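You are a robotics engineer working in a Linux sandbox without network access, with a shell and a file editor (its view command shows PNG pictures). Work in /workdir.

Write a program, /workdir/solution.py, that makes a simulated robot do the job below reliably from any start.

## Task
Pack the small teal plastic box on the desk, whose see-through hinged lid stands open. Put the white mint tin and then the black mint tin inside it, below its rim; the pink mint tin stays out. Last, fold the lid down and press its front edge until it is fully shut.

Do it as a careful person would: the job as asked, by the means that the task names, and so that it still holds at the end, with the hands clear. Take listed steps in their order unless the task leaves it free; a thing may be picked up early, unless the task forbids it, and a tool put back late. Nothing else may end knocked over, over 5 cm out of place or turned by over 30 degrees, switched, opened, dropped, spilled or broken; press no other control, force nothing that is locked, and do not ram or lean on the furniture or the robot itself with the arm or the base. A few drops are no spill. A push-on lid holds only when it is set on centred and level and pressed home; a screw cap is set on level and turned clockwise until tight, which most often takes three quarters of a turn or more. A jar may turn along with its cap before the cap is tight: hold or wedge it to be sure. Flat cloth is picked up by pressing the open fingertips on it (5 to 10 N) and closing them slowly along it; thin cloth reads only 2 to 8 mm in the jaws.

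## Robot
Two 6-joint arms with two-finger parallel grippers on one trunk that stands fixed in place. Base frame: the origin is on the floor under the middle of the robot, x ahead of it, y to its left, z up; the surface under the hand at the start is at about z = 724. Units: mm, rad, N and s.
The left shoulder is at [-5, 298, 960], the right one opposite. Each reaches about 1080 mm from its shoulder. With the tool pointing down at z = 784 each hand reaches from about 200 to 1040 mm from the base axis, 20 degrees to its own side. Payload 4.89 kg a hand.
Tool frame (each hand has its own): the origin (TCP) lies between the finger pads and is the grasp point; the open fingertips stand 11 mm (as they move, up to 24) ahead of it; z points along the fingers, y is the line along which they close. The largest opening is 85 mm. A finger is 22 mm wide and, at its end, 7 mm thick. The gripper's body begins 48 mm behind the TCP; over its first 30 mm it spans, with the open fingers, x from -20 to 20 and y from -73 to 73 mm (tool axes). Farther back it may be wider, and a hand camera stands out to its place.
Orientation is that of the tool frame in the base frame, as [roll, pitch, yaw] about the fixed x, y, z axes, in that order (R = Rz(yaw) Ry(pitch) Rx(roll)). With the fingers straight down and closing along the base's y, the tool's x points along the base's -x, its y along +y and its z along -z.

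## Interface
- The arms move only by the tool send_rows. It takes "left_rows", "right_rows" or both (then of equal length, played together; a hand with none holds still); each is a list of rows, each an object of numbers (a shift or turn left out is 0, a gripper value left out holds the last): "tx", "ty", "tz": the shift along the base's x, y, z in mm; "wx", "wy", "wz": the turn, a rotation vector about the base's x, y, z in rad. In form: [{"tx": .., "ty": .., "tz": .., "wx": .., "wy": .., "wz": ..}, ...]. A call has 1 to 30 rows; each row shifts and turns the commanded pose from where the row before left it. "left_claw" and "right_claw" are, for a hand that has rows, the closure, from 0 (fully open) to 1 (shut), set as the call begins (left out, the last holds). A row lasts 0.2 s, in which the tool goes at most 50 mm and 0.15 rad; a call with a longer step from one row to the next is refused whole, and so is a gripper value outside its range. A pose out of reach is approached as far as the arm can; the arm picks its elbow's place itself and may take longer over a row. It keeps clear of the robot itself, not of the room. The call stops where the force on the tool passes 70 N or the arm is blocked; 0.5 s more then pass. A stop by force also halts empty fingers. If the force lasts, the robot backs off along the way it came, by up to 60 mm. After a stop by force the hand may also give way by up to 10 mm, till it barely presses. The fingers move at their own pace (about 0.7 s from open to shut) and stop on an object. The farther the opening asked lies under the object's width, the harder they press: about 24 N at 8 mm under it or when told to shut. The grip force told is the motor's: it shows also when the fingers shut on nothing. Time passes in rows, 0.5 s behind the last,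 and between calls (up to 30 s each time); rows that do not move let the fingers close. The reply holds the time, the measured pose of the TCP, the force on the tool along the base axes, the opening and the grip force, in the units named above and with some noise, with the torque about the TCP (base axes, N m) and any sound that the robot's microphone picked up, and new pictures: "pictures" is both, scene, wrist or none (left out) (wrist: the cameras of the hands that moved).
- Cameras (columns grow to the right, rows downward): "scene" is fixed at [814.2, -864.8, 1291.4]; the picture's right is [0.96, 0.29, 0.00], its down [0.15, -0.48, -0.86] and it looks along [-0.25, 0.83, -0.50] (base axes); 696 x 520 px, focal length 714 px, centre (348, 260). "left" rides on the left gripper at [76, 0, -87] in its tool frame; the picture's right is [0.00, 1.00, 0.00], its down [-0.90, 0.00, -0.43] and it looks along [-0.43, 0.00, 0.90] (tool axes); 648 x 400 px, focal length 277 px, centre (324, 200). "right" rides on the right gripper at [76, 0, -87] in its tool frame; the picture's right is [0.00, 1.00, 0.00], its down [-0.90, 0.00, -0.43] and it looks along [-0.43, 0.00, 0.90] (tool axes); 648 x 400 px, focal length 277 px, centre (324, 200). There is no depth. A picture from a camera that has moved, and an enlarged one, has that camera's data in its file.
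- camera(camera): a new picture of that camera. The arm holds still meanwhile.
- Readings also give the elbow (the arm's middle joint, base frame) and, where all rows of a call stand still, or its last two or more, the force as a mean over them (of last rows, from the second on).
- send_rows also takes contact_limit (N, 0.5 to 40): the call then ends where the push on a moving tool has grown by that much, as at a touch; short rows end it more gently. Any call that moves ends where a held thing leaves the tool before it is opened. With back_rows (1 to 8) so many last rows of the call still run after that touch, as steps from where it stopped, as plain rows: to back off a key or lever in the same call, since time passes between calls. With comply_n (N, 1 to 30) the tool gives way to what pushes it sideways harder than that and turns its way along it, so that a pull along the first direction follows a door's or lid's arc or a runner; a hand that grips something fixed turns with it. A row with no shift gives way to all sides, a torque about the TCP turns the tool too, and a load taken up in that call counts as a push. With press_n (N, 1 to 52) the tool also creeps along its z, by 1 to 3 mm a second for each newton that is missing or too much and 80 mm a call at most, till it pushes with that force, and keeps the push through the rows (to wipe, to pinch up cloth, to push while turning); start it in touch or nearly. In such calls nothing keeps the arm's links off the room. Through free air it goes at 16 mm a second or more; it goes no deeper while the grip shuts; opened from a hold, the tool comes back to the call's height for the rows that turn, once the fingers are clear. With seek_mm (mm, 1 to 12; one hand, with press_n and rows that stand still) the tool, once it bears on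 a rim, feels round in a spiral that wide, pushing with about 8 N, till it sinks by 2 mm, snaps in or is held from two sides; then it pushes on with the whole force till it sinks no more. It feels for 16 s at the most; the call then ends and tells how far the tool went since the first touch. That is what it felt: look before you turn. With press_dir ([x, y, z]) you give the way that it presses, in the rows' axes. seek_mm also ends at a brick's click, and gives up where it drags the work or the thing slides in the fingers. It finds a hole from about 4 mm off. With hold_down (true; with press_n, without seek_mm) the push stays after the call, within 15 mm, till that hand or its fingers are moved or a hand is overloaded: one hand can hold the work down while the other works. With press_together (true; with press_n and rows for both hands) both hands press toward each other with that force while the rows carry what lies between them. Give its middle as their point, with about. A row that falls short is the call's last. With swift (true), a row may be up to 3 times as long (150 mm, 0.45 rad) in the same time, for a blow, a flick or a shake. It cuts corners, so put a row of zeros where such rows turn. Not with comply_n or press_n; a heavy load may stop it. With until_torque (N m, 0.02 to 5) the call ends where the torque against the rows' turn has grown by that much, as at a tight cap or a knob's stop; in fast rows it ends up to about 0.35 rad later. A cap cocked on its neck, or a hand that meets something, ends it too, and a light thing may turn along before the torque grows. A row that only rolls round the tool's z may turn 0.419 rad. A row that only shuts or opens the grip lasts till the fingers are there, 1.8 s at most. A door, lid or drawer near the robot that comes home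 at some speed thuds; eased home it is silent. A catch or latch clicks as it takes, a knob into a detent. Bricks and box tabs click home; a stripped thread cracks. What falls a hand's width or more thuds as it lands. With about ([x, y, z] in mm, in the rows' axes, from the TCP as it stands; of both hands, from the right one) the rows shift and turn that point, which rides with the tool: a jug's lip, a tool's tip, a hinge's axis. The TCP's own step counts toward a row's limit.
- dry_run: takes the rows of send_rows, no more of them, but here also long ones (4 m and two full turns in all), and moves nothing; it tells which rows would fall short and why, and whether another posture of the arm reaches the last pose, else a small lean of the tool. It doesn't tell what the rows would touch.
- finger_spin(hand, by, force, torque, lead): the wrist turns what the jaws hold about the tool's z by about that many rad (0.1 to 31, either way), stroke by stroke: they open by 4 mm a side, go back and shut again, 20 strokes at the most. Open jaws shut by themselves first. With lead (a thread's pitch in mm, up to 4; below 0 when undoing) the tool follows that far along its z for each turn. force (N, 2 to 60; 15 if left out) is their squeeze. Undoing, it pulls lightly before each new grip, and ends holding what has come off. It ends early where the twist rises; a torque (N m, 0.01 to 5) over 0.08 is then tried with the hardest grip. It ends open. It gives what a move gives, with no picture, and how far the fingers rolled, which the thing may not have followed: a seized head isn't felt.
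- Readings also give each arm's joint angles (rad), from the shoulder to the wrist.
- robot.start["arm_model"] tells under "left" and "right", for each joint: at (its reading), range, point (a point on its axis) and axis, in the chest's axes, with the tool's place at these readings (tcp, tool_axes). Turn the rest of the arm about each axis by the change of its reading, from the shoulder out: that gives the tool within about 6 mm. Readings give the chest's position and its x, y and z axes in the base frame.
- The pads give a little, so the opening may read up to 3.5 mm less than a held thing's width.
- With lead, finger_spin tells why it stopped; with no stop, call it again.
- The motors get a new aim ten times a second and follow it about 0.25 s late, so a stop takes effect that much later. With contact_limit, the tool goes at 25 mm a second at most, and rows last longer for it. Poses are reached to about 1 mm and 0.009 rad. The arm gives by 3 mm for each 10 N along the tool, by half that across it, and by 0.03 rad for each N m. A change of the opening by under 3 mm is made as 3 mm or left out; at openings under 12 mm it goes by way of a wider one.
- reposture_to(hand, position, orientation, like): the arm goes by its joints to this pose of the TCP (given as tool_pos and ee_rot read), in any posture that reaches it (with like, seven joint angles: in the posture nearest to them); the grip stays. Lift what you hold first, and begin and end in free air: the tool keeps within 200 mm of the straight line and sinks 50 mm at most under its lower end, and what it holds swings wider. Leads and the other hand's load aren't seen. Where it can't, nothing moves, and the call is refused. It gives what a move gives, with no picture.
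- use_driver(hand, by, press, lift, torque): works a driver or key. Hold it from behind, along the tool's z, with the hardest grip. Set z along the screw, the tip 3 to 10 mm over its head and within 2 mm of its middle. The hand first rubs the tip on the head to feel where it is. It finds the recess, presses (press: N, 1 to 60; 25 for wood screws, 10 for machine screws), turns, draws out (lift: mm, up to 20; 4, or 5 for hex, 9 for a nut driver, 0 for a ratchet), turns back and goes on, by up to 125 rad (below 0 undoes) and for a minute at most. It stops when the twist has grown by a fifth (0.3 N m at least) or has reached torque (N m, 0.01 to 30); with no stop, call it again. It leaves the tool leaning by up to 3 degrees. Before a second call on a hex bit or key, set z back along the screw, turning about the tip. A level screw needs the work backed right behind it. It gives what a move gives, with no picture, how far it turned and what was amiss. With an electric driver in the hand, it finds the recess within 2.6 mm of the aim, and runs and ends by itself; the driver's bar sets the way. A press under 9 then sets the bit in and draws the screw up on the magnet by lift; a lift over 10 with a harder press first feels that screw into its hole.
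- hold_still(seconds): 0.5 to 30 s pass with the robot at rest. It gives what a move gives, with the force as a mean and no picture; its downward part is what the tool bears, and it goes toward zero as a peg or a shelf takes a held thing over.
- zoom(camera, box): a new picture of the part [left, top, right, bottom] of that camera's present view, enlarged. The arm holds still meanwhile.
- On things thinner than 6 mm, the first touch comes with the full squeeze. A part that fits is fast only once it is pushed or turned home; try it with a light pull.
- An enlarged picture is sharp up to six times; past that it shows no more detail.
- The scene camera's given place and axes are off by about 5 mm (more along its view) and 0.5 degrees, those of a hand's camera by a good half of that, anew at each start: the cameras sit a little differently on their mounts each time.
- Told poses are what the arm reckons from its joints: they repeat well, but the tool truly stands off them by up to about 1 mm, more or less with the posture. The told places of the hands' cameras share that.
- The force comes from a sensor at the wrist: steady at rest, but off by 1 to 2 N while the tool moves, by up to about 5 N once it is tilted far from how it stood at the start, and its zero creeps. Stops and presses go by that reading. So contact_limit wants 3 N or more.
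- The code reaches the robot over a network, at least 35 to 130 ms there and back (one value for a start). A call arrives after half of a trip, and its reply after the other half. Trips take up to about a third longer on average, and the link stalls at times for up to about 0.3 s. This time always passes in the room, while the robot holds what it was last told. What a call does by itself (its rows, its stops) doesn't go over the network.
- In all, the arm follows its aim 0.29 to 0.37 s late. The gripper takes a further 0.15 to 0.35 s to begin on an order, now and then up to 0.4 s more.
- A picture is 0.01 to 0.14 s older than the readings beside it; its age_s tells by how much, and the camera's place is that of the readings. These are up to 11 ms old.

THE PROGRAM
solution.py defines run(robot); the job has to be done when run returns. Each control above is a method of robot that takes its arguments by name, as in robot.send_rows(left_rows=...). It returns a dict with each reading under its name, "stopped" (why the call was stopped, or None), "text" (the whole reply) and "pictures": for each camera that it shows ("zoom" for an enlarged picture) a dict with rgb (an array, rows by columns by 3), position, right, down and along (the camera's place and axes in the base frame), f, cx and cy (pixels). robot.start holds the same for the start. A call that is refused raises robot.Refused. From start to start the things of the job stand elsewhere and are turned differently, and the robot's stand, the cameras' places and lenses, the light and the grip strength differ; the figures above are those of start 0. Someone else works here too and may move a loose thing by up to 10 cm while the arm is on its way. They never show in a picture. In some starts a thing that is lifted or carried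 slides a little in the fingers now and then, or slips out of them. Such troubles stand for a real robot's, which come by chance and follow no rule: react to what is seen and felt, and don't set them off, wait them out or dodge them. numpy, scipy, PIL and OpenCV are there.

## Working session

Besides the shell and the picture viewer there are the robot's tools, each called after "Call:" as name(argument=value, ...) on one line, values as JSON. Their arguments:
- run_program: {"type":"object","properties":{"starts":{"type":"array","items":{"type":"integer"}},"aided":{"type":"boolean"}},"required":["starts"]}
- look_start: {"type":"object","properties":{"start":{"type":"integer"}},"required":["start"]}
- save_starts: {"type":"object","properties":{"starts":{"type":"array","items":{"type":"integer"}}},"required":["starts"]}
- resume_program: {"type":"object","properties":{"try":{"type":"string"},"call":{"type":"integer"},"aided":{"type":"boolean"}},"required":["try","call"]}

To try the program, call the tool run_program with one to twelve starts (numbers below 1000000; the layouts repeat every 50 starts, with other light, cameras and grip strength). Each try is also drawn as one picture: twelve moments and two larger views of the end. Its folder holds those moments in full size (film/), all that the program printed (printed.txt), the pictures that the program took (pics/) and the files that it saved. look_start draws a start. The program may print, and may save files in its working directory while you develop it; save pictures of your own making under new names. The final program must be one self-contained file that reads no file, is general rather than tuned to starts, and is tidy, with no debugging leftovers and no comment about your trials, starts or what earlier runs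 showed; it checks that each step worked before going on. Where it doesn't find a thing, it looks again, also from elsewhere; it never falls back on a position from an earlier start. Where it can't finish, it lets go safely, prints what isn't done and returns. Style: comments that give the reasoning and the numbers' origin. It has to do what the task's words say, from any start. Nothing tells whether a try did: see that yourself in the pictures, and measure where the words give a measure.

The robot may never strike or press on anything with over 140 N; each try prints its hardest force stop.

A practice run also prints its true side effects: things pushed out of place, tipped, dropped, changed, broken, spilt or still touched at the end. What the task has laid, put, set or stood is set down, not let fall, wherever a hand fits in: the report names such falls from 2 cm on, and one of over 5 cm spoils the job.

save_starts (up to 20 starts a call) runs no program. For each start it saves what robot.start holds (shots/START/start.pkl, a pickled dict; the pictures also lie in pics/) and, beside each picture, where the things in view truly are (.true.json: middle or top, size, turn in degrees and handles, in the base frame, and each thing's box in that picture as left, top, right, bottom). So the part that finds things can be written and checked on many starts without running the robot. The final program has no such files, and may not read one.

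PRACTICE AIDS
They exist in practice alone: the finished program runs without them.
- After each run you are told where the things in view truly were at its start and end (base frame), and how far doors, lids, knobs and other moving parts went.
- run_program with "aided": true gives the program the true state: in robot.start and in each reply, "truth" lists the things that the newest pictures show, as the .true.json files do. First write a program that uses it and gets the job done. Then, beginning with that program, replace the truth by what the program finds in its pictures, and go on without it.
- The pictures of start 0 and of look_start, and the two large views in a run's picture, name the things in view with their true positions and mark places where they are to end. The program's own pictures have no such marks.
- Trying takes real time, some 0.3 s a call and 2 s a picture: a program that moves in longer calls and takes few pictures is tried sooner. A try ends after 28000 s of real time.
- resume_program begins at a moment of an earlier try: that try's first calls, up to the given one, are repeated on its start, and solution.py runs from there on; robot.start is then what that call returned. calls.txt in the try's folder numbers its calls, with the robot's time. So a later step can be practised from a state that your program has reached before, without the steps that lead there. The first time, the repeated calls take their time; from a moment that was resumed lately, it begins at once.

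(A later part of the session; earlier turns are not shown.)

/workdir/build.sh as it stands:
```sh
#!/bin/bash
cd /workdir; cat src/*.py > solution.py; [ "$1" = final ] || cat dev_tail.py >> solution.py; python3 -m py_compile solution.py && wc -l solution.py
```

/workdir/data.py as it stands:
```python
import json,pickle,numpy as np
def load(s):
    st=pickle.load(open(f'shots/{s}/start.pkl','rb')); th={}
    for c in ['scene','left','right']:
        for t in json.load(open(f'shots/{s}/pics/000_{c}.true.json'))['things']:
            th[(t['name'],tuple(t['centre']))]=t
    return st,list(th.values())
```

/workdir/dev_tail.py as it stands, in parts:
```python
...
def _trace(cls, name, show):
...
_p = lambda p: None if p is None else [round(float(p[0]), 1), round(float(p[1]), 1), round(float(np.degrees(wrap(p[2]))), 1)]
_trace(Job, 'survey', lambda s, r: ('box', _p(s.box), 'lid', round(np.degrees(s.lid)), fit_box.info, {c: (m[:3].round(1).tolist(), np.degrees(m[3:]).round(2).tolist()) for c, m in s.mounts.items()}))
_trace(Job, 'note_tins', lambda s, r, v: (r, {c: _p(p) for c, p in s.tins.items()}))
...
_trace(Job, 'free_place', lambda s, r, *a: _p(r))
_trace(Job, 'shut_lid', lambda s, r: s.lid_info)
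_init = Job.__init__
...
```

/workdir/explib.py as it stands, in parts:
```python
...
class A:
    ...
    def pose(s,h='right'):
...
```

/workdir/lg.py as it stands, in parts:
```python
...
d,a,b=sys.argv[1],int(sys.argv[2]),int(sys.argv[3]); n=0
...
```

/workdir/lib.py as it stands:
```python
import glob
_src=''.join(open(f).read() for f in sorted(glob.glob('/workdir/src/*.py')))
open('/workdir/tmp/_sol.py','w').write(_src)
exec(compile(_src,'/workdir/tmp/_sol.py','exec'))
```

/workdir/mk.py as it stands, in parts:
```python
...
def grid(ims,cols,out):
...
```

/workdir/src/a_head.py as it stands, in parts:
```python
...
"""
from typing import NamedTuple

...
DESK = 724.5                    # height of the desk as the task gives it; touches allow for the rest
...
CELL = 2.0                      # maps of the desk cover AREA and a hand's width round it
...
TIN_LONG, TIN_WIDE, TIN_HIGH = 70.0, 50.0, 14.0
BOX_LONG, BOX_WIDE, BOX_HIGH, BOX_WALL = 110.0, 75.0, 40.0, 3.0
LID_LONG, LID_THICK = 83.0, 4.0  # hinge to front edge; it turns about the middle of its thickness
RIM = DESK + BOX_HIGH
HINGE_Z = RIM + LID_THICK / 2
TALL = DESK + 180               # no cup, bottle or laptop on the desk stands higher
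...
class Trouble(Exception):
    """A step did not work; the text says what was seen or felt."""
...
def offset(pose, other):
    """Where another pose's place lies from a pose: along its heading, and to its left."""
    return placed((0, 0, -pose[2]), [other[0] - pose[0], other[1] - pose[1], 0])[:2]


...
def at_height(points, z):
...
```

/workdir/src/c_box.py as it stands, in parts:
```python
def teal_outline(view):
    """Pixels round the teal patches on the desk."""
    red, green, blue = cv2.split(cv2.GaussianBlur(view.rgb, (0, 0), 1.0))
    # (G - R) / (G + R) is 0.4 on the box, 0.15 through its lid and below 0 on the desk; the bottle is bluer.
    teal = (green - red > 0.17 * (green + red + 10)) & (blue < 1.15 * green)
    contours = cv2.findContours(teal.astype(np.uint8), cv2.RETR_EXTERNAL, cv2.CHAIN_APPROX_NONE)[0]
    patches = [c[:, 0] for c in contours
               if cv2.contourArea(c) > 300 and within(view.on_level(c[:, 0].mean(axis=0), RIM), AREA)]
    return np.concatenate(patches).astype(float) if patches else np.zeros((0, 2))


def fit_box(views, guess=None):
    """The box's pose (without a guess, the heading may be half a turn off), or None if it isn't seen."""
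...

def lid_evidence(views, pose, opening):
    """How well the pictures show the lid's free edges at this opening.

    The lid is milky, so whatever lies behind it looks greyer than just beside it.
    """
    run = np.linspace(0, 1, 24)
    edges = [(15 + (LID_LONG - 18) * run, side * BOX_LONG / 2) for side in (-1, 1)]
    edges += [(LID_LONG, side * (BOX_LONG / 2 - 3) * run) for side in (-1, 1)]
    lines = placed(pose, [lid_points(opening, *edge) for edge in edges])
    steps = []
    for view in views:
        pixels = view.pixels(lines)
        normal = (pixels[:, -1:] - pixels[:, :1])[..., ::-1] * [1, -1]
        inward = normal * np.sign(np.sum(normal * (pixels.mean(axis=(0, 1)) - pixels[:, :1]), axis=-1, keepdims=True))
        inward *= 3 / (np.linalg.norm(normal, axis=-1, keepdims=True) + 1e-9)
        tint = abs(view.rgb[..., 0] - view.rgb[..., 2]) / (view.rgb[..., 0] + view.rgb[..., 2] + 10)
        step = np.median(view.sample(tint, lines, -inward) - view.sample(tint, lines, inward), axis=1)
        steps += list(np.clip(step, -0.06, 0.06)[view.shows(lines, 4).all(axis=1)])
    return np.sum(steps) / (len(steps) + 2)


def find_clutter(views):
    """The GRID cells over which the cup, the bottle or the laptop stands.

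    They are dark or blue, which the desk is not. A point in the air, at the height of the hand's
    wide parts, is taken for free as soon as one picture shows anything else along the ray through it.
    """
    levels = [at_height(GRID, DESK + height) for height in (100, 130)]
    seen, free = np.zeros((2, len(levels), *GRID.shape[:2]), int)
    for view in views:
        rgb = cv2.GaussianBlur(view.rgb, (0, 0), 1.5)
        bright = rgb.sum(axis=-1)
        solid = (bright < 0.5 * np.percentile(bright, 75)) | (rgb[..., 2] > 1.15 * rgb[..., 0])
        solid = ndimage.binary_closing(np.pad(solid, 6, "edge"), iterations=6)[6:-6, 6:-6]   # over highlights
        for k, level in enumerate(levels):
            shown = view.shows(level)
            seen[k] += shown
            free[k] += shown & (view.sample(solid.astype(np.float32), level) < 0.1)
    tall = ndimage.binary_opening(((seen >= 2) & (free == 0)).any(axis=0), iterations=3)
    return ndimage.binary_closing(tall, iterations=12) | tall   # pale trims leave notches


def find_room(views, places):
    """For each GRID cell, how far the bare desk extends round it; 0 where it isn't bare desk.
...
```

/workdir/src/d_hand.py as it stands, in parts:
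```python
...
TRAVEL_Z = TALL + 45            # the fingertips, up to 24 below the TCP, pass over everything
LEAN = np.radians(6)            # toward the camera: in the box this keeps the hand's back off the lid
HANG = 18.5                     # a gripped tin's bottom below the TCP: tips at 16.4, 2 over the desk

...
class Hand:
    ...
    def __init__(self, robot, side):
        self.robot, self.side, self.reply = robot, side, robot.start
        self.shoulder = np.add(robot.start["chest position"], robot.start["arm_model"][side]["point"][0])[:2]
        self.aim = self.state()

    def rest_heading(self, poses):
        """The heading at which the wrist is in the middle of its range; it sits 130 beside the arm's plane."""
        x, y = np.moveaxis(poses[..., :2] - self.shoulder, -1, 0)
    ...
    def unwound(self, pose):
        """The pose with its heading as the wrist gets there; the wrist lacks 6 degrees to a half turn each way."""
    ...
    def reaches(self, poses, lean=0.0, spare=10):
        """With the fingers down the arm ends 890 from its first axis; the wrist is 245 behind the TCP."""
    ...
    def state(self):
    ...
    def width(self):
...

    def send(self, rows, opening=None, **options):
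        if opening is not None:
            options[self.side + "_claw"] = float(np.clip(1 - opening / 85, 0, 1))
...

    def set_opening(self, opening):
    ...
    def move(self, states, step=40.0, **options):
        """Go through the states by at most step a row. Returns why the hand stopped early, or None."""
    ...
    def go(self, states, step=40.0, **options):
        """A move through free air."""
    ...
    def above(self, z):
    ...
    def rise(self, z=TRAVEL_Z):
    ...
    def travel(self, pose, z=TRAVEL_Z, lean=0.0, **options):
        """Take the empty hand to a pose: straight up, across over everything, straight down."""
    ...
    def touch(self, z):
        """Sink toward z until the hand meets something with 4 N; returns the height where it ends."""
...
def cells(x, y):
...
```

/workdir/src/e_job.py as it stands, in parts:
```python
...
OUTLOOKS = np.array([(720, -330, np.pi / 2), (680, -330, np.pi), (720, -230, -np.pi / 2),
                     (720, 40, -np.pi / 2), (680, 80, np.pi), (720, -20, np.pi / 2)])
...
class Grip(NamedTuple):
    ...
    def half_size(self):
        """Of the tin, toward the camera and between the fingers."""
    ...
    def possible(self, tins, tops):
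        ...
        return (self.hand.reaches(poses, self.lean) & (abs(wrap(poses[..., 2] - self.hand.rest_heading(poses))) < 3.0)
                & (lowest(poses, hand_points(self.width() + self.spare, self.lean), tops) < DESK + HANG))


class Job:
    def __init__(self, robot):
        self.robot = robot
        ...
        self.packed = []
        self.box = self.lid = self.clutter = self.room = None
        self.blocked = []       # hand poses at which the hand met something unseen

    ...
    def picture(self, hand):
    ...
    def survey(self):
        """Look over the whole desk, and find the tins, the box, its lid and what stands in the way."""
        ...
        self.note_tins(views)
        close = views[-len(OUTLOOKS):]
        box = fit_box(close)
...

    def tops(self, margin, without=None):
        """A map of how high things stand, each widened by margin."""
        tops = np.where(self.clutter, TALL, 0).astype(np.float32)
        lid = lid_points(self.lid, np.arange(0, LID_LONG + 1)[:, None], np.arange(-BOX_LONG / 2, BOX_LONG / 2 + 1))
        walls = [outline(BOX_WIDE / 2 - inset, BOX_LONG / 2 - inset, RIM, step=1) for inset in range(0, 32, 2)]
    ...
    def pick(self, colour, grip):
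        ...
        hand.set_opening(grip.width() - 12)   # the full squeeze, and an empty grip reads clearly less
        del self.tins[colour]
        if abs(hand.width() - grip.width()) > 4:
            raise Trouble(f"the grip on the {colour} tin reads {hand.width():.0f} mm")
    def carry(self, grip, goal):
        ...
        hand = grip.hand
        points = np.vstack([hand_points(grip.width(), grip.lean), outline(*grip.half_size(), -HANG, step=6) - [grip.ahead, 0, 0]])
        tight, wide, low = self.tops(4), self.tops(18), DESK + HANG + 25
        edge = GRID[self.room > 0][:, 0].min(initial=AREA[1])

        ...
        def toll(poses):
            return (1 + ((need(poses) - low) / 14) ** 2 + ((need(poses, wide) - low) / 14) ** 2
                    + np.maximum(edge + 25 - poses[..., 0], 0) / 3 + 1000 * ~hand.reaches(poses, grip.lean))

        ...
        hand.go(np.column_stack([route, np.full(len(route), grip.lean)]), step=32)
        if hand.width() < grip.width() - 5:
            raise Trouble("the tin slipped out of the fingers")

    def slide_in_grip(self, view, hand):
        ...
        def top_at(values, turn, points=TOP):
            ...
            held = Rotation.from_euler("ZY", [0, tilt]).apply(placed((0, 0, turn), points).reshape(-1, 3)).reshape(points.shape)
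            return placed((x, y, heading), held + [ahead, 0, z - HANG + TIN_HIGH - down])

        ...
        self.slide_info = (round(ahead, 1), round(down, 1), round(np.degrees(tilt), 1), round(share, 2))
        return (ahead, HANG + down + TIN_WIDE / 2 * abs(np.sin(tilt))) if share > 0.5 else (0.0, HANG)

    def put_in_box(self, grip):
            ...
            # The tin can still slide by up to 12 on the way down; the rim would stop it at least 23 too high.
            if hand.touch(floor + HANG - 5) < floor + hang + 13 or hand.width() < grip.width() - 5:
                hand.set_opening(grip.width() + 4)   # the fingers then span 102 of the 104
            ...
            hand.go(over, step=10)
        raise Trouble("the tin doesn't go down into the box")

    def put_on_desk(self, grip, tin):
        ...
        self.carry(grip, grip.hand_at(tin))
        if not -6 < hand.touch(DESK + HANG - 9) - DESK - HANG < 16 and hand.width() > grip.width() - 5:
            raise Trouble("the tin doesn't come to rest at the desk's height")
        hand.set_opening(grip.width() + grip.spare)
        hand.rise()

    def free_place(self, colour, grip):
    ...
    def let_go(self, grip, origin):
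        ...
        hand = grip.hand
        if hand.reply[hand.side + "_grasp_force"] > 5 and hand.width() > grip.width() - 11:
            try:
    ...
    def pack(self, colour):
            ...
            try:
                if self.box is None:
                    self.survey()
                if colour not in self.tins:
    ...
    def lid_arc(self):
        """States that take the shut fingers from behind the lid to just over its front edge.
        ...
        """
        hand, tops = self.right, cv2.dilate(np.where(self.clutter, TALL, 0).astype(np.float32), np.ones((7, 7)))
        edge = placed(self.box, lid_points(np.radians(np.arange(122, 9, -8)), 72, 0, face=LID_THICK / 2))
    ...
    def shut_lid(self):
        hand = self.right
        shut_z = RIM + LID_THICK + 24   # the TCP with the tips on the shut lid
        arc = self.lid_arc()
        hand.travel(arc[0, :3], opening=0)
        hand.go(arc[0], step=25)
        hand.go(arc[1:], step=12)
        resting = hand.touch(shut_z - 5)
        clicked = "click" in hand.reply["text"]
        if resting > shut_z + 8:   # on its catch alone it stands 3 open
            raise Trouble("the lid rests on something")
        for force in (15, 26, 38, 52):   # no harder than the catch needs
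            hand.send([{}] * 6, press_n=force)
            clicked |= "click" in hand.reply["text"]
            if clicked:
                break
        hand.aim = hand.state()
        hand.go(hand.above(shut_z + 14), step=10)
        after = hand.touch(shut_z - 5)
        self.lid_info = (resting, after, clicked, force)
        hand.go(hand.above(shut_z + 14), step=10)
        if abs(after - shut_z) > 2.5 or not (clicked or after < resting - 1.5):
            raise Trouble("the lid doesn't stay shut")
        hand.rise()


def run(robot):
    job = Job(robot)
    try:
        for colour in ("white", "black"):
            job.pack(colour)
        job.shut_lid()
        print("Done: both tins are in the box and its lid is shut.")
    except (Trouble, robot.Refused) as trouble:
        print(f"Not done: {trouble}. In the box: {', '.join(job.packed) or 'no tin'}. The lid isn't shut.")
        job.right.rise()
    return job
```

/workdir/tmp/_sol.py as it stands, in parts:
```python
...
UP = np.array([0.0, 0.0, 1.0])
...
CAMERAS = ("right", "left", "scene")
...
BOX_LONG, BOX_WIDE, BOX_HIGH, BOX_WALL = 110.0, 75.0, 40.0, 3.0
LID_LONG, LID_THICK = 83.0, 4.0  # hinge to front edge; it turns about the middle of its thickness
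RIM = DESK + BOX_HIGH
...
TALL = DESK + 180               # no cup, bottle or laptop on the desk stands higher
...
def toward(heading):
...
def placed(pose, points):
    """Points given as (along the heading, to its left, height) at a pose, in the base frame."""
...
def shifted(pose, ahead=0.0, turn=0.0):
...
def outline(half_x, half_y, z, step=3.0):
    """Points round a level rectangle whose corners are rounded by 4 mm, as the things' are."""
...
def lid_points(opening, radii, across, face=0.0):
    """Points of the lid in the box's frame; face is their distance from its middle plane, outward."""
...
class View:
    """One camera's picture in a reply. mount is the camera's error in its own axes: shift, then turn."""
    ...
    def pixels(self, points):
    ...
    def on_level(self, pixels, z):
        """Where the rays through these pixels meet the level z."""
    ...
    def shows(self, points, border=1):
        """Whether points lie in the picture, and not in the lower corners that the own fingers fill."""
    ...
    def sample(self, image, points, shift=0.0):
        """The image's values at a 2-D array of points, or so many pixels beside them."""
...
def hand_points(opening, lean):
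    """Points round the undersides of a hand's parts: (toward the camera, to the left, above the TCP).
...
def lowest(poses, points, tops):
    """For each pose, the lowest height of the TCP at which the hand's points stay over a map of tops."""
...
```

View /workdir/tmp/a.png

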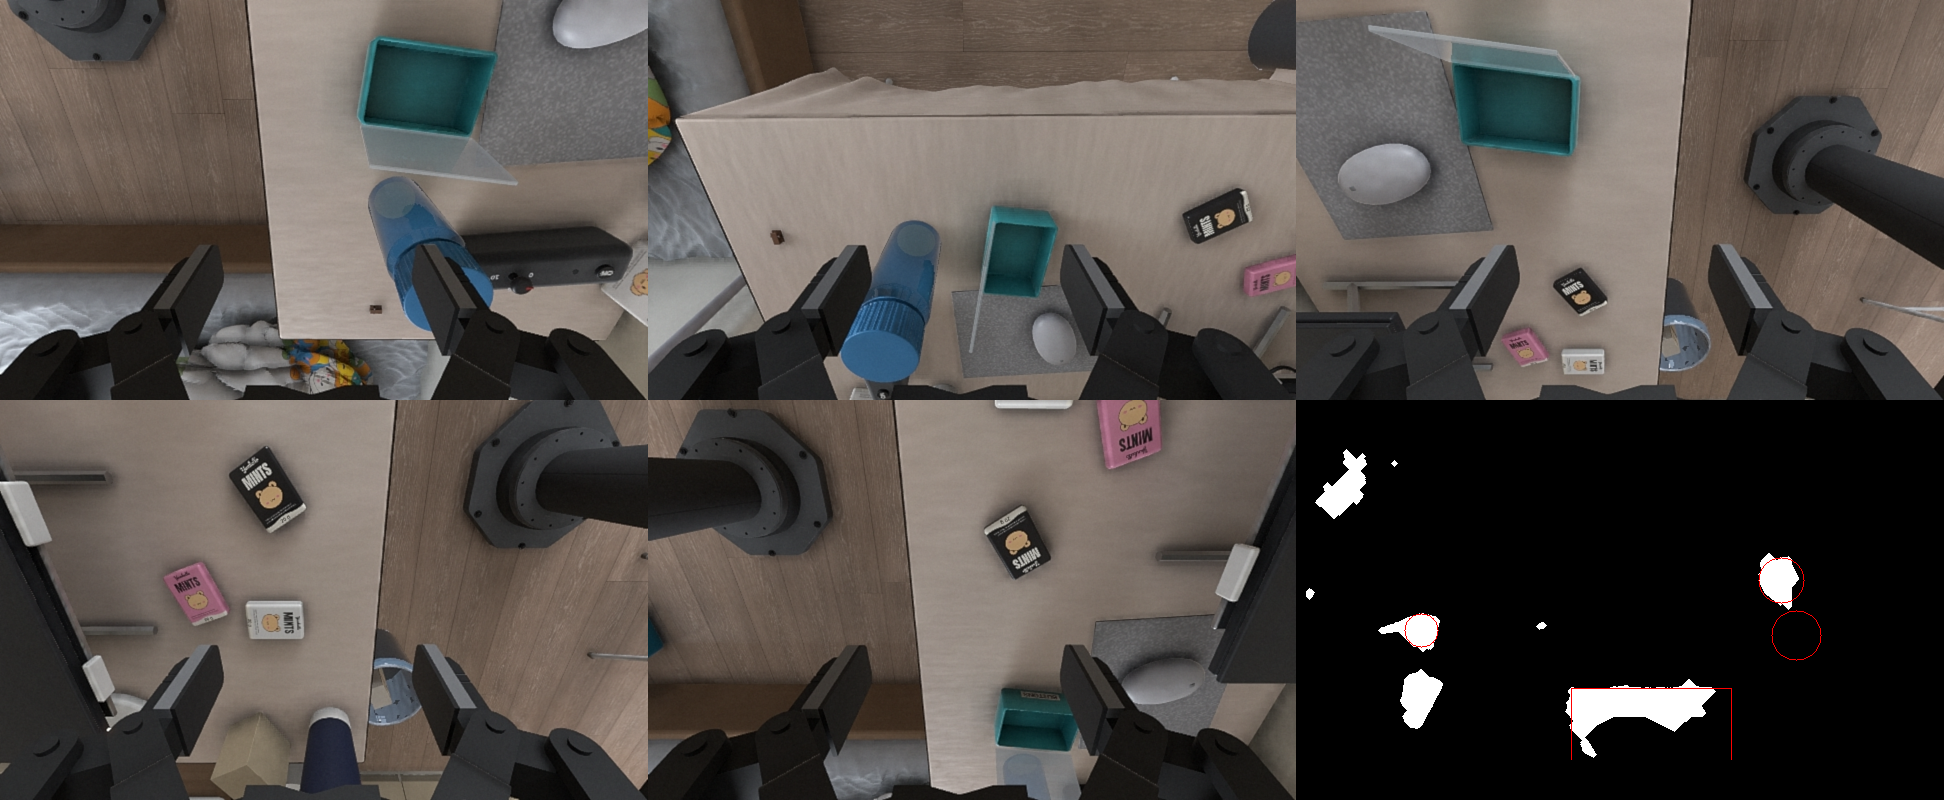

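```bash
cd /workdir && for d in runs/*; do echo -n "$d: "; ls $d | tr '\n' ' '; echo; done | grep -i pkl | cut -c1-150 | awk '{print $1, $NF, $(NF-1), $(NF-2)}' | head -50; python3 - <<'E'
from data import *
import collections
print(collections.Counter([t.get('now') for s in range(40) for t in load(s)[1] if 'lid' in t['name']]))
st,th=load(0)
for t in th: print({k:v for k,v in t.items() if k in('name','centre','size')})
E
```

```text
runs/003_start0: printed.tx pics grip2.pkl
runs/004_start0: solution.py shut.pkl printed.txt
runs/005_start0: solution.py printed.txt pics
runs/006_start17: solution.py rec.pkl printed.txt
runs/006_start2: solution.py rec.pkl printed.txt
runs/006_start21: solution.py rec.pkl printed.txt
runs/006_start24: solution.py rec.pkl printed.txt
runs/006_start5: solution.py rec.pkl printed.txt
runs/006_start9: solution.py rec.pkl printed.txt
runs/007_start17: solution.py rec.pkl printed.txt
runs/007_start5: solution.py rec.pkl printed.txt
runs/007_start9: solution.py rec.pkl printed.txt
runs/008_start0: solution.py rec.pkl printed.txt
runs/009_start18: solution.py rec.pkl printed.txt
runs/009_start23: solution.py rec.pkl printed.txt
runs/009_start3: solution.py rec.pkl printed.txt
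runs/009_start31: solution.py rec.pkl printed.txt
Counter({100.0: 40, None: 40, -0.0: 5})
{'name': 'mint tin', 'centre': [690.0, -30.0, 732.0], 'size': [50.0, 70.0, 14.0]}
{'name': 'buttons box', 'centre': [674.0, -328.0, 745.0], 'size': [110.0, 75.0, 40.0]}
{'name': 'mint tin', 'centre': [784.0, -150.0, 732.0], 'size': [50.0, 70.0, 14.0]}
{'name': 'buttons box lid', 'centre': [663.0, -284.0, 808.0]}
{'name': 'bottle cap', 'centre': [760.0, -500.0, 876.0], 'size': [62.0, 62.0, 30.0]}
{'name': 'cup lid', 'centre': [660.0, 220.0, 894.0], 'size': [92.0, 92.0, 18.0]}
{'name': 'drinking bottle', 'centre': [760.0, -500.0, 806.0], 'size': [68.0, 68.0, 163.0]}
{'name': 'takeaway cup', 'centre': [660.0, 220.0, 805.0], 'size': [86.0, 84.0, 160.0]}
{'name': 'mint tin', 'centre': [820.0, 0.0, 732.0], 'size': [50.0, 70.0, 14.0]}
{'name': 'hair clip jaw', 'centre': [751.0, -680.0, 732.0]}
{'name': 'portable speaker volume dial', 'centre': [890.0, -568.0, 796.0]}
{'name': 'hair clip', 'centre': [750.0, -680.0, 728.0], 'size': [18.0, 12.0, 7.0]}
{'name': 'small card box', 'centre': [770.0, 250.0, 767.0], 'size': [60.0, 85.0, 85.0]}
```

```bash
cd /workdir && cat > t11.py <<'E'
from lib import *; import pickle,glob,sys; from data import load
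def tealness(view):
    red, green, blue = cv2.split(cv2.GaussianBlur(view.rgb, (0, 0), 1.0))
    return (green-red)/(green+red+10)
def probe(view,pose):
    lid = placed(pose, lid_points(np.radians(100), np.arange(12, 78, 3)[:, None], np.arange(-48, 49, 3)))
    behind = view.on_level(view.pixels(lid), RIM)
    local = placed((0,0,-pose[2]), behind-[pose[0],pose[1],0])
    through = np.all(abs(local[...,:2])<[BOX_WIDE/2-6,BOX_LONG/2-6],axis=-1) & view.shows(lid)
    t=tealness(view)
    wall=placed(pose,outline(BOX_WIDE/2-2,BOX_LONG/2-2,RIM))[None]
    return view.sample(t,lid)[through], np.percentile(view.sample(t,wall),75)
for d in sorted(glob.glob('runs/*/rec.pkl')):
    s=int(d.split('start')[1].split('/')[0]); st,th=load(s)
    b=[t for t in th if t['name']=='buttons box'][0]; l=[t for t in th if t['name']=='buttons box lid'][0]
    h=np.arctan2(b['centre'][1]-l['centre'][1],b['centre'][0]-l['centre'][0]); pose=np.array([*b['centre'][:2],h])
    R=pickle.load(open(d,'rb'))
    rec=R['rec'] if isinstance(R,dict) else R
    views=[View(rec[0][1],c,np.zeros(6)) for c in CAMERAS]+[View(r,'right',np.zeros(6)) for n,r in rec[1:7] if 'right' in r.get('pictures',{})]
    out=[]
    for turn in (0,np.pi):
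        o=''
        for v in views:
            t,ref=probe(v,shifted(pose,turn=turn))
            if len(t)>20: o+=f' {v.camera[0]}{len(t)}:{np.median(t):.2f}/{ref:.2f}'
        out.append(o)
    print(s,round(np.degrees(h)),'TRUE',out[0],'| WRONG',out[1])
E
python3 t11.py
```

```text
Traceback (most recent call last):
  File "/workdir/t11.py", line 19, in <module>
    views=[View(rec[0][1],c,np.zeros(6)) for c in CAMERAS]+[View(r,'right',np.zeros(6)) for n,r in rec[1:7] if 'right' in r.get('pictures',{})]
                ~~~~~~^^^
KeyError: 1
```

```bash
cd /workdir && python3 - <<'E'
import pickle
for d in ['006_start17','007_start5','008_start0']:
    R=pickle.load(open(f'runs/{d}/rec.pkl','rb'))
    rec=R['rec'] if isinstance(R,dict) else R
    print(d,type(R),len(rec),type(rec[0]),[ (list(r.keys())[:3] if isinstance(r,dict) else r[0]) for r in rec[:3]], [list(r['pictures']) if isinstance(r,dict) and 'pictures' in r else None for r in rec[:9]])
E
```

```text
006_start17 <class 'list'> 16 <class 'dict'> [['tag', 'pic', 'truth'], ['tag', 'pic', 'truth'], ['tag', 'pic', 'truth']] [None, None, None, None, None, None, None, None, None]
007_start5 <class 'list'> 28 <class 'dict'> [['tag', 'pic', 'truth'], ['tag', 'pic', 'truth'], ['tag', 'pic', 'truth']] [None, None, None, None, None, None, None, None, None]
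008_start0 <class 'dict'> 17 <class 'tuple'> ['start', 3, 5] [None, None, None, None, None, None, None, None, None]
```

```bash
cd /workdir && python3 - <<'E'
import re
s=open('t11.py').read()
s=s.replace("""    views=[View(rec[0][1],c,np.zeros(6)) for c in CAMERAS]+[View(r,'right',np.zeros(6)) for n,r in rec[1:7] if 'right' in r.get('pictures',{})]
""","""    if isinstance(R,dict): views=[View(rec[0][1],c,np.zeros(6)) for c in CAMERAS]+[View(r,'right',np.zeros(6)) for n,r in rec[1:7] if 'right' in r.get('pictures',{})]
    else: views=[View(st,c,np.zeros(6)) for c in CAMERAS]+[View({'pictures':{'right':r['pic']}},'right',np.zeros(6)) for r in rec[:9] if r['pic']['rgb'].shape[0]==400]
""")
open('t11.py','w').write(s)
E
python3 t11.py
```

```text
17 -73 TRUE  l401:0.00/0.24 s464:-0.01/0.30 r65:0.00/0.28 r410:0.00/0.19 | WRONG  r385:0.25/0.34
2 179 TRUE  s39:0.39/0.36 r416:-0.01/0.49 r122:0.02/0.31 | WRONG  r385:0.27/0.37
21 135 TRUE  r448:-0.01/0.22 | WRONG  l465:0.41/0.29 r509:0.43/0.29 r282:0.37/0.26 r384:0.16/0.27
24 55 TRUE  r622:0.01/0.23 r437:-0.01/0.28 | WRONG  l27:0.47/0.33 s512:0.37/0.42 r256:0.47/0.40 r420:0.47/0.38 r384:0.24/0.30
5 163 TRUE  s530:-0.04/0.32 r441:-0.04/0.14 | WRONG  l412:0.39/0.42 r28:0.36/0.37 r205:0.42/0.37 r440:0.37/0.37
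9 85 TRUE  r283:0.02/0.35 s546:0.04/0.41 r102:0.10/0.43 | WRONG  l365:0.38/0.33 r283:0.44/0.43 r479:0.43/0.39 r55:0.37/0.37 r386:0.26/0.29
17 -73 TRUE  l401:0.00/0.24 s464:-0.01/0.30 r57:0.00/0.29 r411:0.00/0.21 | WRONG 
5 163 TRUE  s530:-0.04/0.32 r441:-0.04/0.16 | WRONG  l412:0.39/0.42 r24:0.36/0.37 r65:0.50/0.43
9 85 TRUE  r283:0.02/0.35 s546:0.04/0.41 r102:0.10/0.43 | WRONG  l365:0.38/0.33 r283:0.44/0.43 r478:0.43/0.39
0 -76 TRUE  l562:-0.01/0.03 r355:-0.00/0.05 | WRONG  s628:0.42/0.34
18 -70 TRUE  l402:0.00/0.02 r147:-0.03/0.21 r312:-0.02/0.01 | WRONG  s658:0.45/0.41
23 84 TRUE  | WRONG  s663:0.43/0.48 r316:0.49/0.46 r342:0.48/0.42
3 174 TRUE  | WRONG  r92:0.38/0.36 l344:0.43/0.33
31 4 TRUE  r374:0.00/0.15 r282:-0.01/0.27 | WRONG 
```

```bash
cd /workdir && cat > t12.py <<'E'
from lib import *; import pickle,glob,sys; from data import load; from mk import grid
ims=[]
for s,c in [(0,'left'),(5,'scene'),(9,'scene'),(17,'left'),(18,'left'),(24,'scene')]:
    st,th=load(s); v=View(st,c,np.zeros(6))
    b=[t for t in th if t['name']=='buttons box'][0]
    x,y=v.pixels(np.array(b['centre'])+[0,0,20]).astype(int)
    im=np.pad(v.rgb,((80,80),(80,80),(0,0)))[y+20:y+140,x+20:x+140,::-1].astype(np.uint8)
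    ims.append(cv2.resize(im,None,fx=3,fy=3,interpolation=cv2.INTER_CUBIC))
grid(ims,6,'tmp/a.png')
E
python3 t12.py
```

```text
(no output)
```

View /workdir/tmp/a.png

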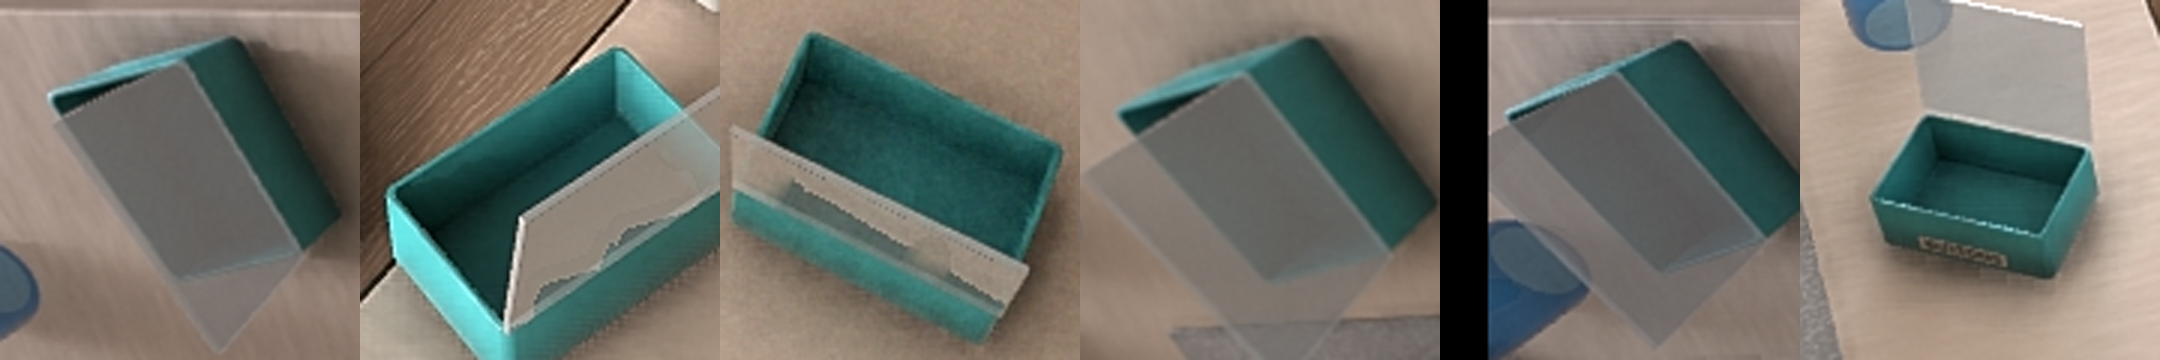

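```bash
cd /workdir && cat > t13.py <<'E'
from lib import *; import pickle,sys
d=pickle.load(open('runs/009_start18/rec.pkl','rb')); box=d['box']; print(box, np.degrees(box[2]))
tops=np.where(d['clutter'],TALL,0).astype(np.float32)
for dil in (1,7):
  t=cv2.dilate(tops,np.ones((dil,dil)))
  edge = placed(box, lid_points(np.radians(np.arange(122, 9, -8)), 72, 0, face=LID_THICK / 2))
  for turn in np.radians([0, 30, -30, 60, -60, 90, -90, 135, -135, 180]):
    back = 11 * abs(np.cos(turn)) + 7 * abs(np.sin(turn))
    tcp = edge - back * toward(box[2]) + 24 * UP
    poses = np.column_stack([tcp[:, :2], np.full(len(tcp), box[2]+turn)])
    print(dil,round(np.degrees(turn)),(lowest(poses, hand_points(0, 0.0), t)-tcp[:,2]).round().astype(int))
E
python3 t13.py; python3 t8.py runs/009_start18 3 5 7
```

```text
[ 723.13800444 -364.00251436   -1.22838602] -70.38133476296474
1 0 [-833 -838 -842 -845 -846 -845 -843  -61  -29  -23  -17   -9    0    9
   19]
1 30 [-833 -838 -842 -845 -846 -845 -843  -34  -29  -23  -17   -9    0    9
   19]
1 -30 [-833 -838 -842 -845 -846 -845 -843 -840 -836 -830 -823 -815 -807   60
   70]
1 60 [-833 -838 -842 -845 -846 -845 -843 -840 -836 -830 -823 -815 -807   -5
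    5]
1 -60 [-833 -838 -842 -845 -846 -845 -843 -840   22   28   34   42   51   60
   70]
1 90 [-833 -838 -842 -845 -846 -845 -843 -840   22   28   34   42   51   60
   70]
1 -90 [-833 -838 -842 -845 -846 -845 -843 -840   22   28   34   42   51   60
   70]
1 135 [-833 -838 -842 -845 -846 -845 -843 -840 -836 -830   34   42   51   60
   70]
1 -135 [-833 -838 -842 -845 -846 -845 -843 -840 -836 -830 -823  -10   -1    8
   18]
1 180 [-833 -838 -842 -845 -846 -845 -843 -840 -836 -830 -823 -815   -1    8
   18]
7 0 [-833 -838 -842 -845 -846  -39  -37  -34  -29  -23  -17   -9    0    9
   19]
7 30 [-833 -838 -842 -845 -846 -845  -37  -34  -29  -23  -17   -9    0    9
   19]
7 -30 [-833 -838 -842 -845 -846 -845 -843 -840 -836 -830 -823  -23   51   60
   70]
7 60 [-833 -838 -842 -845 -846 -845 -843 -840 -836 -830  -63  -23  -14    9
   19]
7 -60 [-833 -838 -842 -845 -846 -845 -843   17   22   28   34   42   51   60
   70]
7 90 [-833 -838 -842 -845 -846 -845 -843   17   22   28   34   42   51   60
   70]
7 -90 [-833 -838 -842 -845 -846 -845 -843   17   22   28   34   42   51   60
   70]
7 135 [-833 -838 -842 -845 -846 -845 -843 -840 -836   28   34   42   51   60
   70]
7 -135 [-833 -838 -842 -845 -846 -845 -843 -840 -836 -830  -18  -10   -1    8
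   18]
7 180 [-833 -838 -842 -845 -846 -845 -843 -840 -836 -830  -18  -10   -1    8
   18]
```

View /workdir/tmp/a.png

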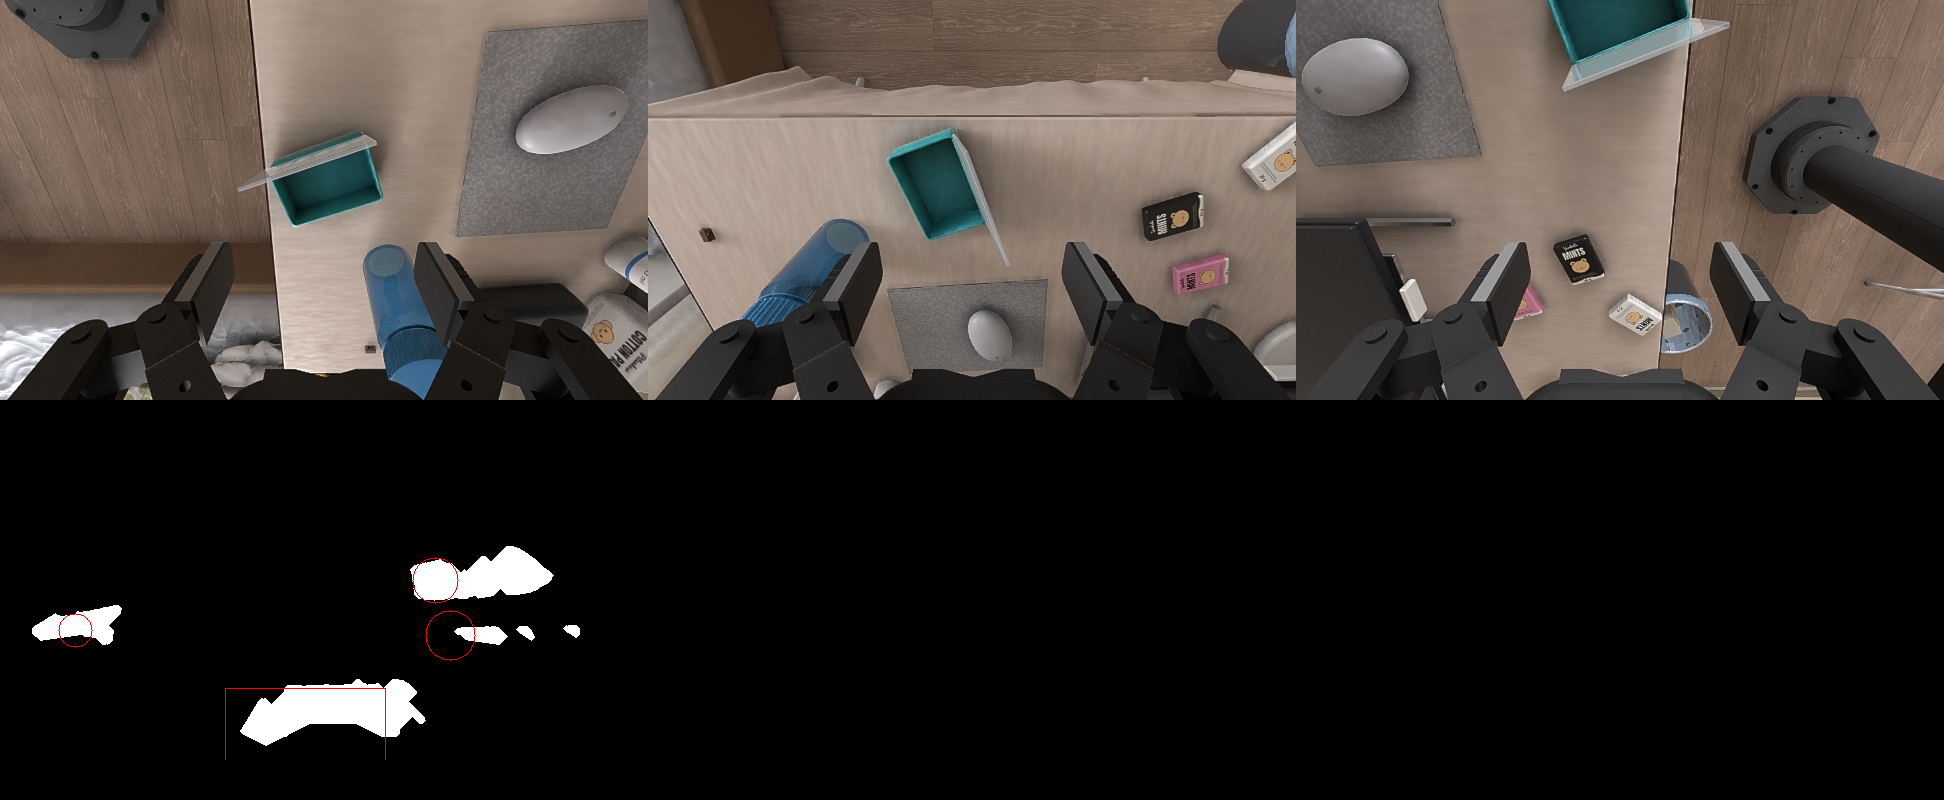

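```bash
cd /workdir && python3 lg.py 009_start3 60 200 | tail -12 && python3 - <<'E'
import re
def sub(f,a,b):
    s=open(f).read(); assert s.count(a)==1,(f,a[:50],s.count(a)); open(f,'w').write(s.replace(a,b))
def between(f,a,b,new):
    s=open(f).read(); i=s.index(a); j=s.index(b,i) if b else len(s); open(f,'w').write(s[:i]+new+s[j:])
A,C,D,E='src/a_head.py','src/c_box.py','src/d_hand.py','src/e_job.py'
sub(A,"RIM = DESK + BOX_HIGH\n","LID_OPEN = np.radians(100)      # where the open lid stands; its stop is 10 degrees farther back\nRIM = DESK + BOX_HIGH\n")
sub(A,'''    """Where another pose's place lies from a pose: along its heading, and to its left."""
    return placed((0, 0, -pose[2]), [other[0] - pose[0], other[1] - pose[1], 0])[:2]
''','''    """Where other places lie from a pose: along its heading, and to its left."""
    return placed((0, 0, -pose[2]), at_height(np.asarray(other)[..., :2] - pose[:2], 0))[..., :2]
''')
between(C,'def teal_outline','    contours =','''def tealness(view):
    """(G - R) / (G + R) is 0.3 to 0.5 on the box, and about 0 on the desk and through the lid. The bottle is bluer."""
    red, green, blue = cv2.split(cv2.GaussianBlur(view.rgb, (0, 0), 1.0))
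    return (green - red) / (green + red + 10) * (blue < 1.15 * green)


def teal_outline(view):
    """Pixels round the teal patches on the desk."""
    teal = tealness(view) > 0.17
''')
between(C,'def lid_evidence','def find_clutter','''def lid_evidence(views, pose):
    """How much the pictures speak for a lid at the back of this pose: through it, the inside looks grey."""
    lid = placed(pose, lid_points(LID_OPEN, np.arange(12, LID_LONG - 5, 3)[:, None], np.arange(-48, 49, 3)))
    votes = 0.0
    for view in views:
        behind = offset(pose, view.on_level(view.pixels(lid), RIM))
        inside = np.all(abs(behind) < [BOX_WIDE / 2 - 6, BOX_LONG / 2 - 6], axis=-1) & view.shows(lid)
        votes += np.sum(0.15 - np.clip(view.sample(tealness(view), lid)[inside], 0, 0.3))
    return votes


''')
sub(D,"HANG = 18.5                     # a gripped tin's bottom below the TCP: tips at 16.4, 2 over the desk","GRIP_Z = DESK + 19              # the TCP at a grip on a tin's ends: the tips reach 16.4 below it")
sub(D,"        self.aim = self.state()\n\n    def rest","        self.aim = self.state()\n        self.hang = 0.0         # how far below the TCP the bottom of the tin lay when it was gripped\n\n    def rest")
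sub(D,'''    def send(self, rows,''','''    def holds(self, width):
        """Whether a thing of this width is between the fingers; empty, they go to the 12 less that is asked."""
        return self.reply[self.side + "_grasp_force"] > 5 and self.width() > width - 8

    def send(self, rows,''')
s=open(E).read()
s=s.replace("tops) < DESK + HANG))","tops) < GRIP_Z))")
s=s.replace("        self.box = self.lid = self.clutter = self.room = None\n","        self.box = self.clutter = self.room = None\n        self.lost = True        # the next round has to begin with a survey\n")
s=s.replace("lid_points(self.lid,","lid_points(LID_OPEN,")
open(E,'w').write(s)
between(E,'        close = views[-len','    def tops','''        box = fit_box(views[-len(OUTLOOKS):])
        if box is None:
            raise Trouble("the teal box isn't seen")
        # From 190 beyond a long wall, the camera sees the inside through the lid if that stands on
        # its side. It also looks into the gap between the box and whatever stands there.
        sides = [shifted(box, turn=turn) for turn in (0, np.pi)]
        for side in sides:
            poses = [shifted(side, ahead) for ahead in range(114, -80, -16)]
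            self.right.travel(next((pose for pose in poses if self.right.reaches(pose)), box))
            views.append(self.picture(self.right))
        close = views[-len(OUTLOOKS) - 2:]
        self.box = max(sides, key=lambda side: lid_evidence(close, side))
        self.lid_votes = [round(lid_evidence(close, side)) for side in sides]
        if first:
            self.clutter = find_clutter(views)
            self.room = find_room(close, np.array([self.box, *self.tins.values()]))
        self.lost = False

    def follow_box(self, view):
        """Bring the box's pose up to date: it is light and may have been pushed or moved."""
        box = fit_box([view], self.box)
        if box is None:
            self.lost = True
            raise Trouble("the box isn't seen where it stood")
        self.box = box

''')
sub(E,'''        del self.tins[colour]
        if abs(hand.width()''','''        hand.hang = hand.state()[3] - DESK
        del self.tins[colour]
        if abs(hand.width()''')
sub(E,"outline(*grip.half_size(), -HANG, step=6)","outline(*grip.half_size(), -hand.hang, step=6)")
sub(E,"DESK + HANG + 25\n","DESK + hand.hang + 25\n")
sub(E,"np.maximum(edge + 25 - poses[..., 0], 0) / 3","np.maximum(edge + 25 - poses[..., 0], 0)")
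sub(E,'''        if hand.width() < grip.width() - 5:
            raise Trouble("the tin slipped''','''        if not hand.holds(grip.width()):
            raise Trouble("the tin slipped''')
sub(E,"z - HANG + TIN_HIGH - down","z - hand.hang + TIN_HIGH - down")
sub(E,"return (ahead, HANG + down + TIN_WIDE / 2 * abs(np.sin(tilt))) if share > 0.5 else (0.0, HANG)","return (ahead, hand.hang + down + TIN_WIDE / 2 * abs(np.sin(tilt))) if share > 0.5 else (0.0, hand.hang)")
sub(E,"if hand.touch(floor + HANG - 5) < floor + hang + 13 or hand.width() < grip.width() - 5:","if hand.touch(floor + hand.hang - 6) < floor + hang + 13 or not hand.holds(grip.width()):")
sub(E,'''        raise Trouble("the tin doesn't go down into the box")''','''        self.lost = True
        raise Trouble("the tin doesn't go down into the box")''')
sub(E,"if not -6 < hand.touch(DESK + HANG - 9) - DESK - HANG < 16 and hand.width() > grip.width() - 5:","if not -6 < hand.touch(DESK + hand.hang - 9) - DESK - hand.hang < 16 and hand.holds(grip.width()):")
between(E,'''        if hand.reply[hand.side + "_grasp_force"] > 5''',"        hand.rise()\n        hand.set_opening(85)",'''        if hand.holds(grip.width()) and hand.aim[3] > DESK + hand.hang + 10:
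            with suppress(Trouble):
                self.put_on_desk(grip, origin)
        if hand.holds(grip.width()):
            hand.touch(DESK + hand.hang - 6)
            hand.set_opening(hand.width() + 5)
''')
sub(A,"from typing import","from contextlib import suppress\nfrom typing import")
sub(E,"                if self.box is None:\n                    self.survey()","                if self.lost:\n                    self.survey()")
between(E,'        hand, tops = self.right, cv2.dilate','def run(robot)','''        hand = self.right
        free = CELL * (ndimage.distance_transform_edt(~self.clutter) - ndimage.distance_transform_edt(self.clutter))
        points = hand_points(0, 0.0)
        options = []
        for across in (0, -15, 15):
            edge = placed(self.box, lid_points(np.radians(np.arange(122, 9, -8)), 72, across, face=LID_THICK / 2))
            for turn in np.radians([0, 30, -30, 60, -60, 90, -90, 135, -135, 180]):
                back = 11 * abs(np.cos(turn)) + 7 * abs(np.sin(turn))   # the shut tips are 22 x 14, 24 below the TCP
                heading = hand.unwound(shifted(self.box, turn=turn))[2]
                arc = np.array([(x, y, heading, z + 24, 0) for x, y, z in edge - back * toward(self.box[2])])
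                swept = np.concatenate([placed(state, points + state[3] * UP) for state in [*arc, arc[-1] - [0, 0, 0, 14, 0]]])
                if np.all(hand.reaches(arc[:, :3], spare=0) & (abs(heading - hand.rest_heading(arc)) < 3.0)):
                    options.append((min(free[cells(*swept[swept[:, 2] < TALL, :2].T)].min(), 16), arc))
        if not options:
            raise Trouble("the lid is out of reach")
        return max(options, key=lambda option: option[0])[1]   # the first that passes 16 clear of the clutter

    def press_lid(self):
        hand = self.right
        shut_z = RIM + LID_THICK + 24   # the TCP with the tips on the shut lid
        arc = self.lid_arc()
        hand.travel(arc[0, :3], arc[0, 3] + 35, opening=0)
        hand.go(arc, step=12, contact_limit=10.0)
        resting = hand.touch(shut_z - 5)
        clicked = "click" in hand.reply["text"]
        if resting > shut_z + 8:   # on its catch alone it stands 3 open
            raise Trouble("the lid rests on something")
        for force in (15, 26, 38, 52):   # no harder than the catch needs
            hand.send([{}] * 6, press_n=force)
            clicked |= "click" in hand.reply["text"]
            if clicked:
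                break
        hand.move(hand.above(shut_z + 20), step=10)   # the arm first springs back, so this ends short
        after = hand.touch(shut_z - 5)
        self.lid_info = (resting, after, clicked, force)
        if abs(after - shut_z) > 2.5 or not (clicked or after < resting - 1.5):
            raise Trouble("the lid doesn't stay shut")

    def shut_lid(self):
        hand = self.right
        for _ in range(3):
            try:
                self.press_lid()
                return
            except (Trouble, self.robot.Refused) as trouble:
                print(f"Trying again: {trouble}")
            finally:
                hand.move(hand.above(TRAVEL_Z))
            hand.travel(shifted(self.box, -35), opening=85)
            with suppress(Trouble):   # a lid that is down hides most of the teal
                self.follow_box(self.picture(hand))
        raise Trouble("the lid could not be shut")


''')
sub(E,"        job.right.rise()\n","        job.right.move(job.right.above(TRAVEL_Z))\n")
sub('dev_tail.py',"'lid', round(np.degrees(s.lid))","'lid', s.lid_votes")
sub('dev_tail.py',"_trace(Job, 'shut_lid',","_trace(Job, 'press_lid',")
E
grep -n HANG src/*; ./build.sh; grep -n "HANG\|\.lid\b" t10.py
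```

```text
  == follow_box ([699.9,-267.6,173.6],[1.0,126.0,0.0])
  == note_tins ({pink}
  == lies_in_box (black,np.True_)
101 R 2 {R_claw: 1.0} t 192.7 [788.5,-277.4,949.5] [3.14,-0.005,3.032] F [-0.2,0.0,0.4] w 0.0 27.1 j6 0.12
102 R 4 {} t 194.2 [787.2,-277.5,849.5] [-3.14,0.002,3.032] F [0.2,-0.1,0.5] w 0.0 31.5 j6 0.122
103 R 14 {} t 197.8 [678.1,-264.7,805.0] [-3.14,0.002,3.023] F [-0.1,0.4,0.6] w 0.0 30.5 j6 0.154
104 R 5 {cl: 4.0} t 199.5 [678.5,-265.0,794.6] [-3.14,0.002,3.032] F [0.0,0.4,0.0] w 0.0 32.0 j6 0.143 [heard: click,STOP5force]
105 R 6 {press_n: 15} t 201.5 [678.5,-264.9,792.0] [-3.14,0.002,3.032] F [-4.0,-0.2,16.2] w 0.0 28.5 j6 0.145
106 R 2 {} t 202.6 [678.0,-264.9,799.7] [-3.14,0.002,3.032] F [0.2,0.2,0.1] w 0.0 30.8 j6 0.145
  !! shut_lid the R hand fell short of its aim
107 R 4 {} t 204.2 [677.6,-265.8,949.5] [3.138,0.0,3.032] F [0.2,0.3,-0.3] w 0.0 31.0 j6 0.141
cpu 13.77824284
983 solution.py
6:    r=R(); r.start=load(s)[0]; j=Job(r); L=LL[s]; j.box=L['box'].copy(); j.lid=np.radians(100); j.tins={k:v.copy() for k,v in L['tins'].items()}
```

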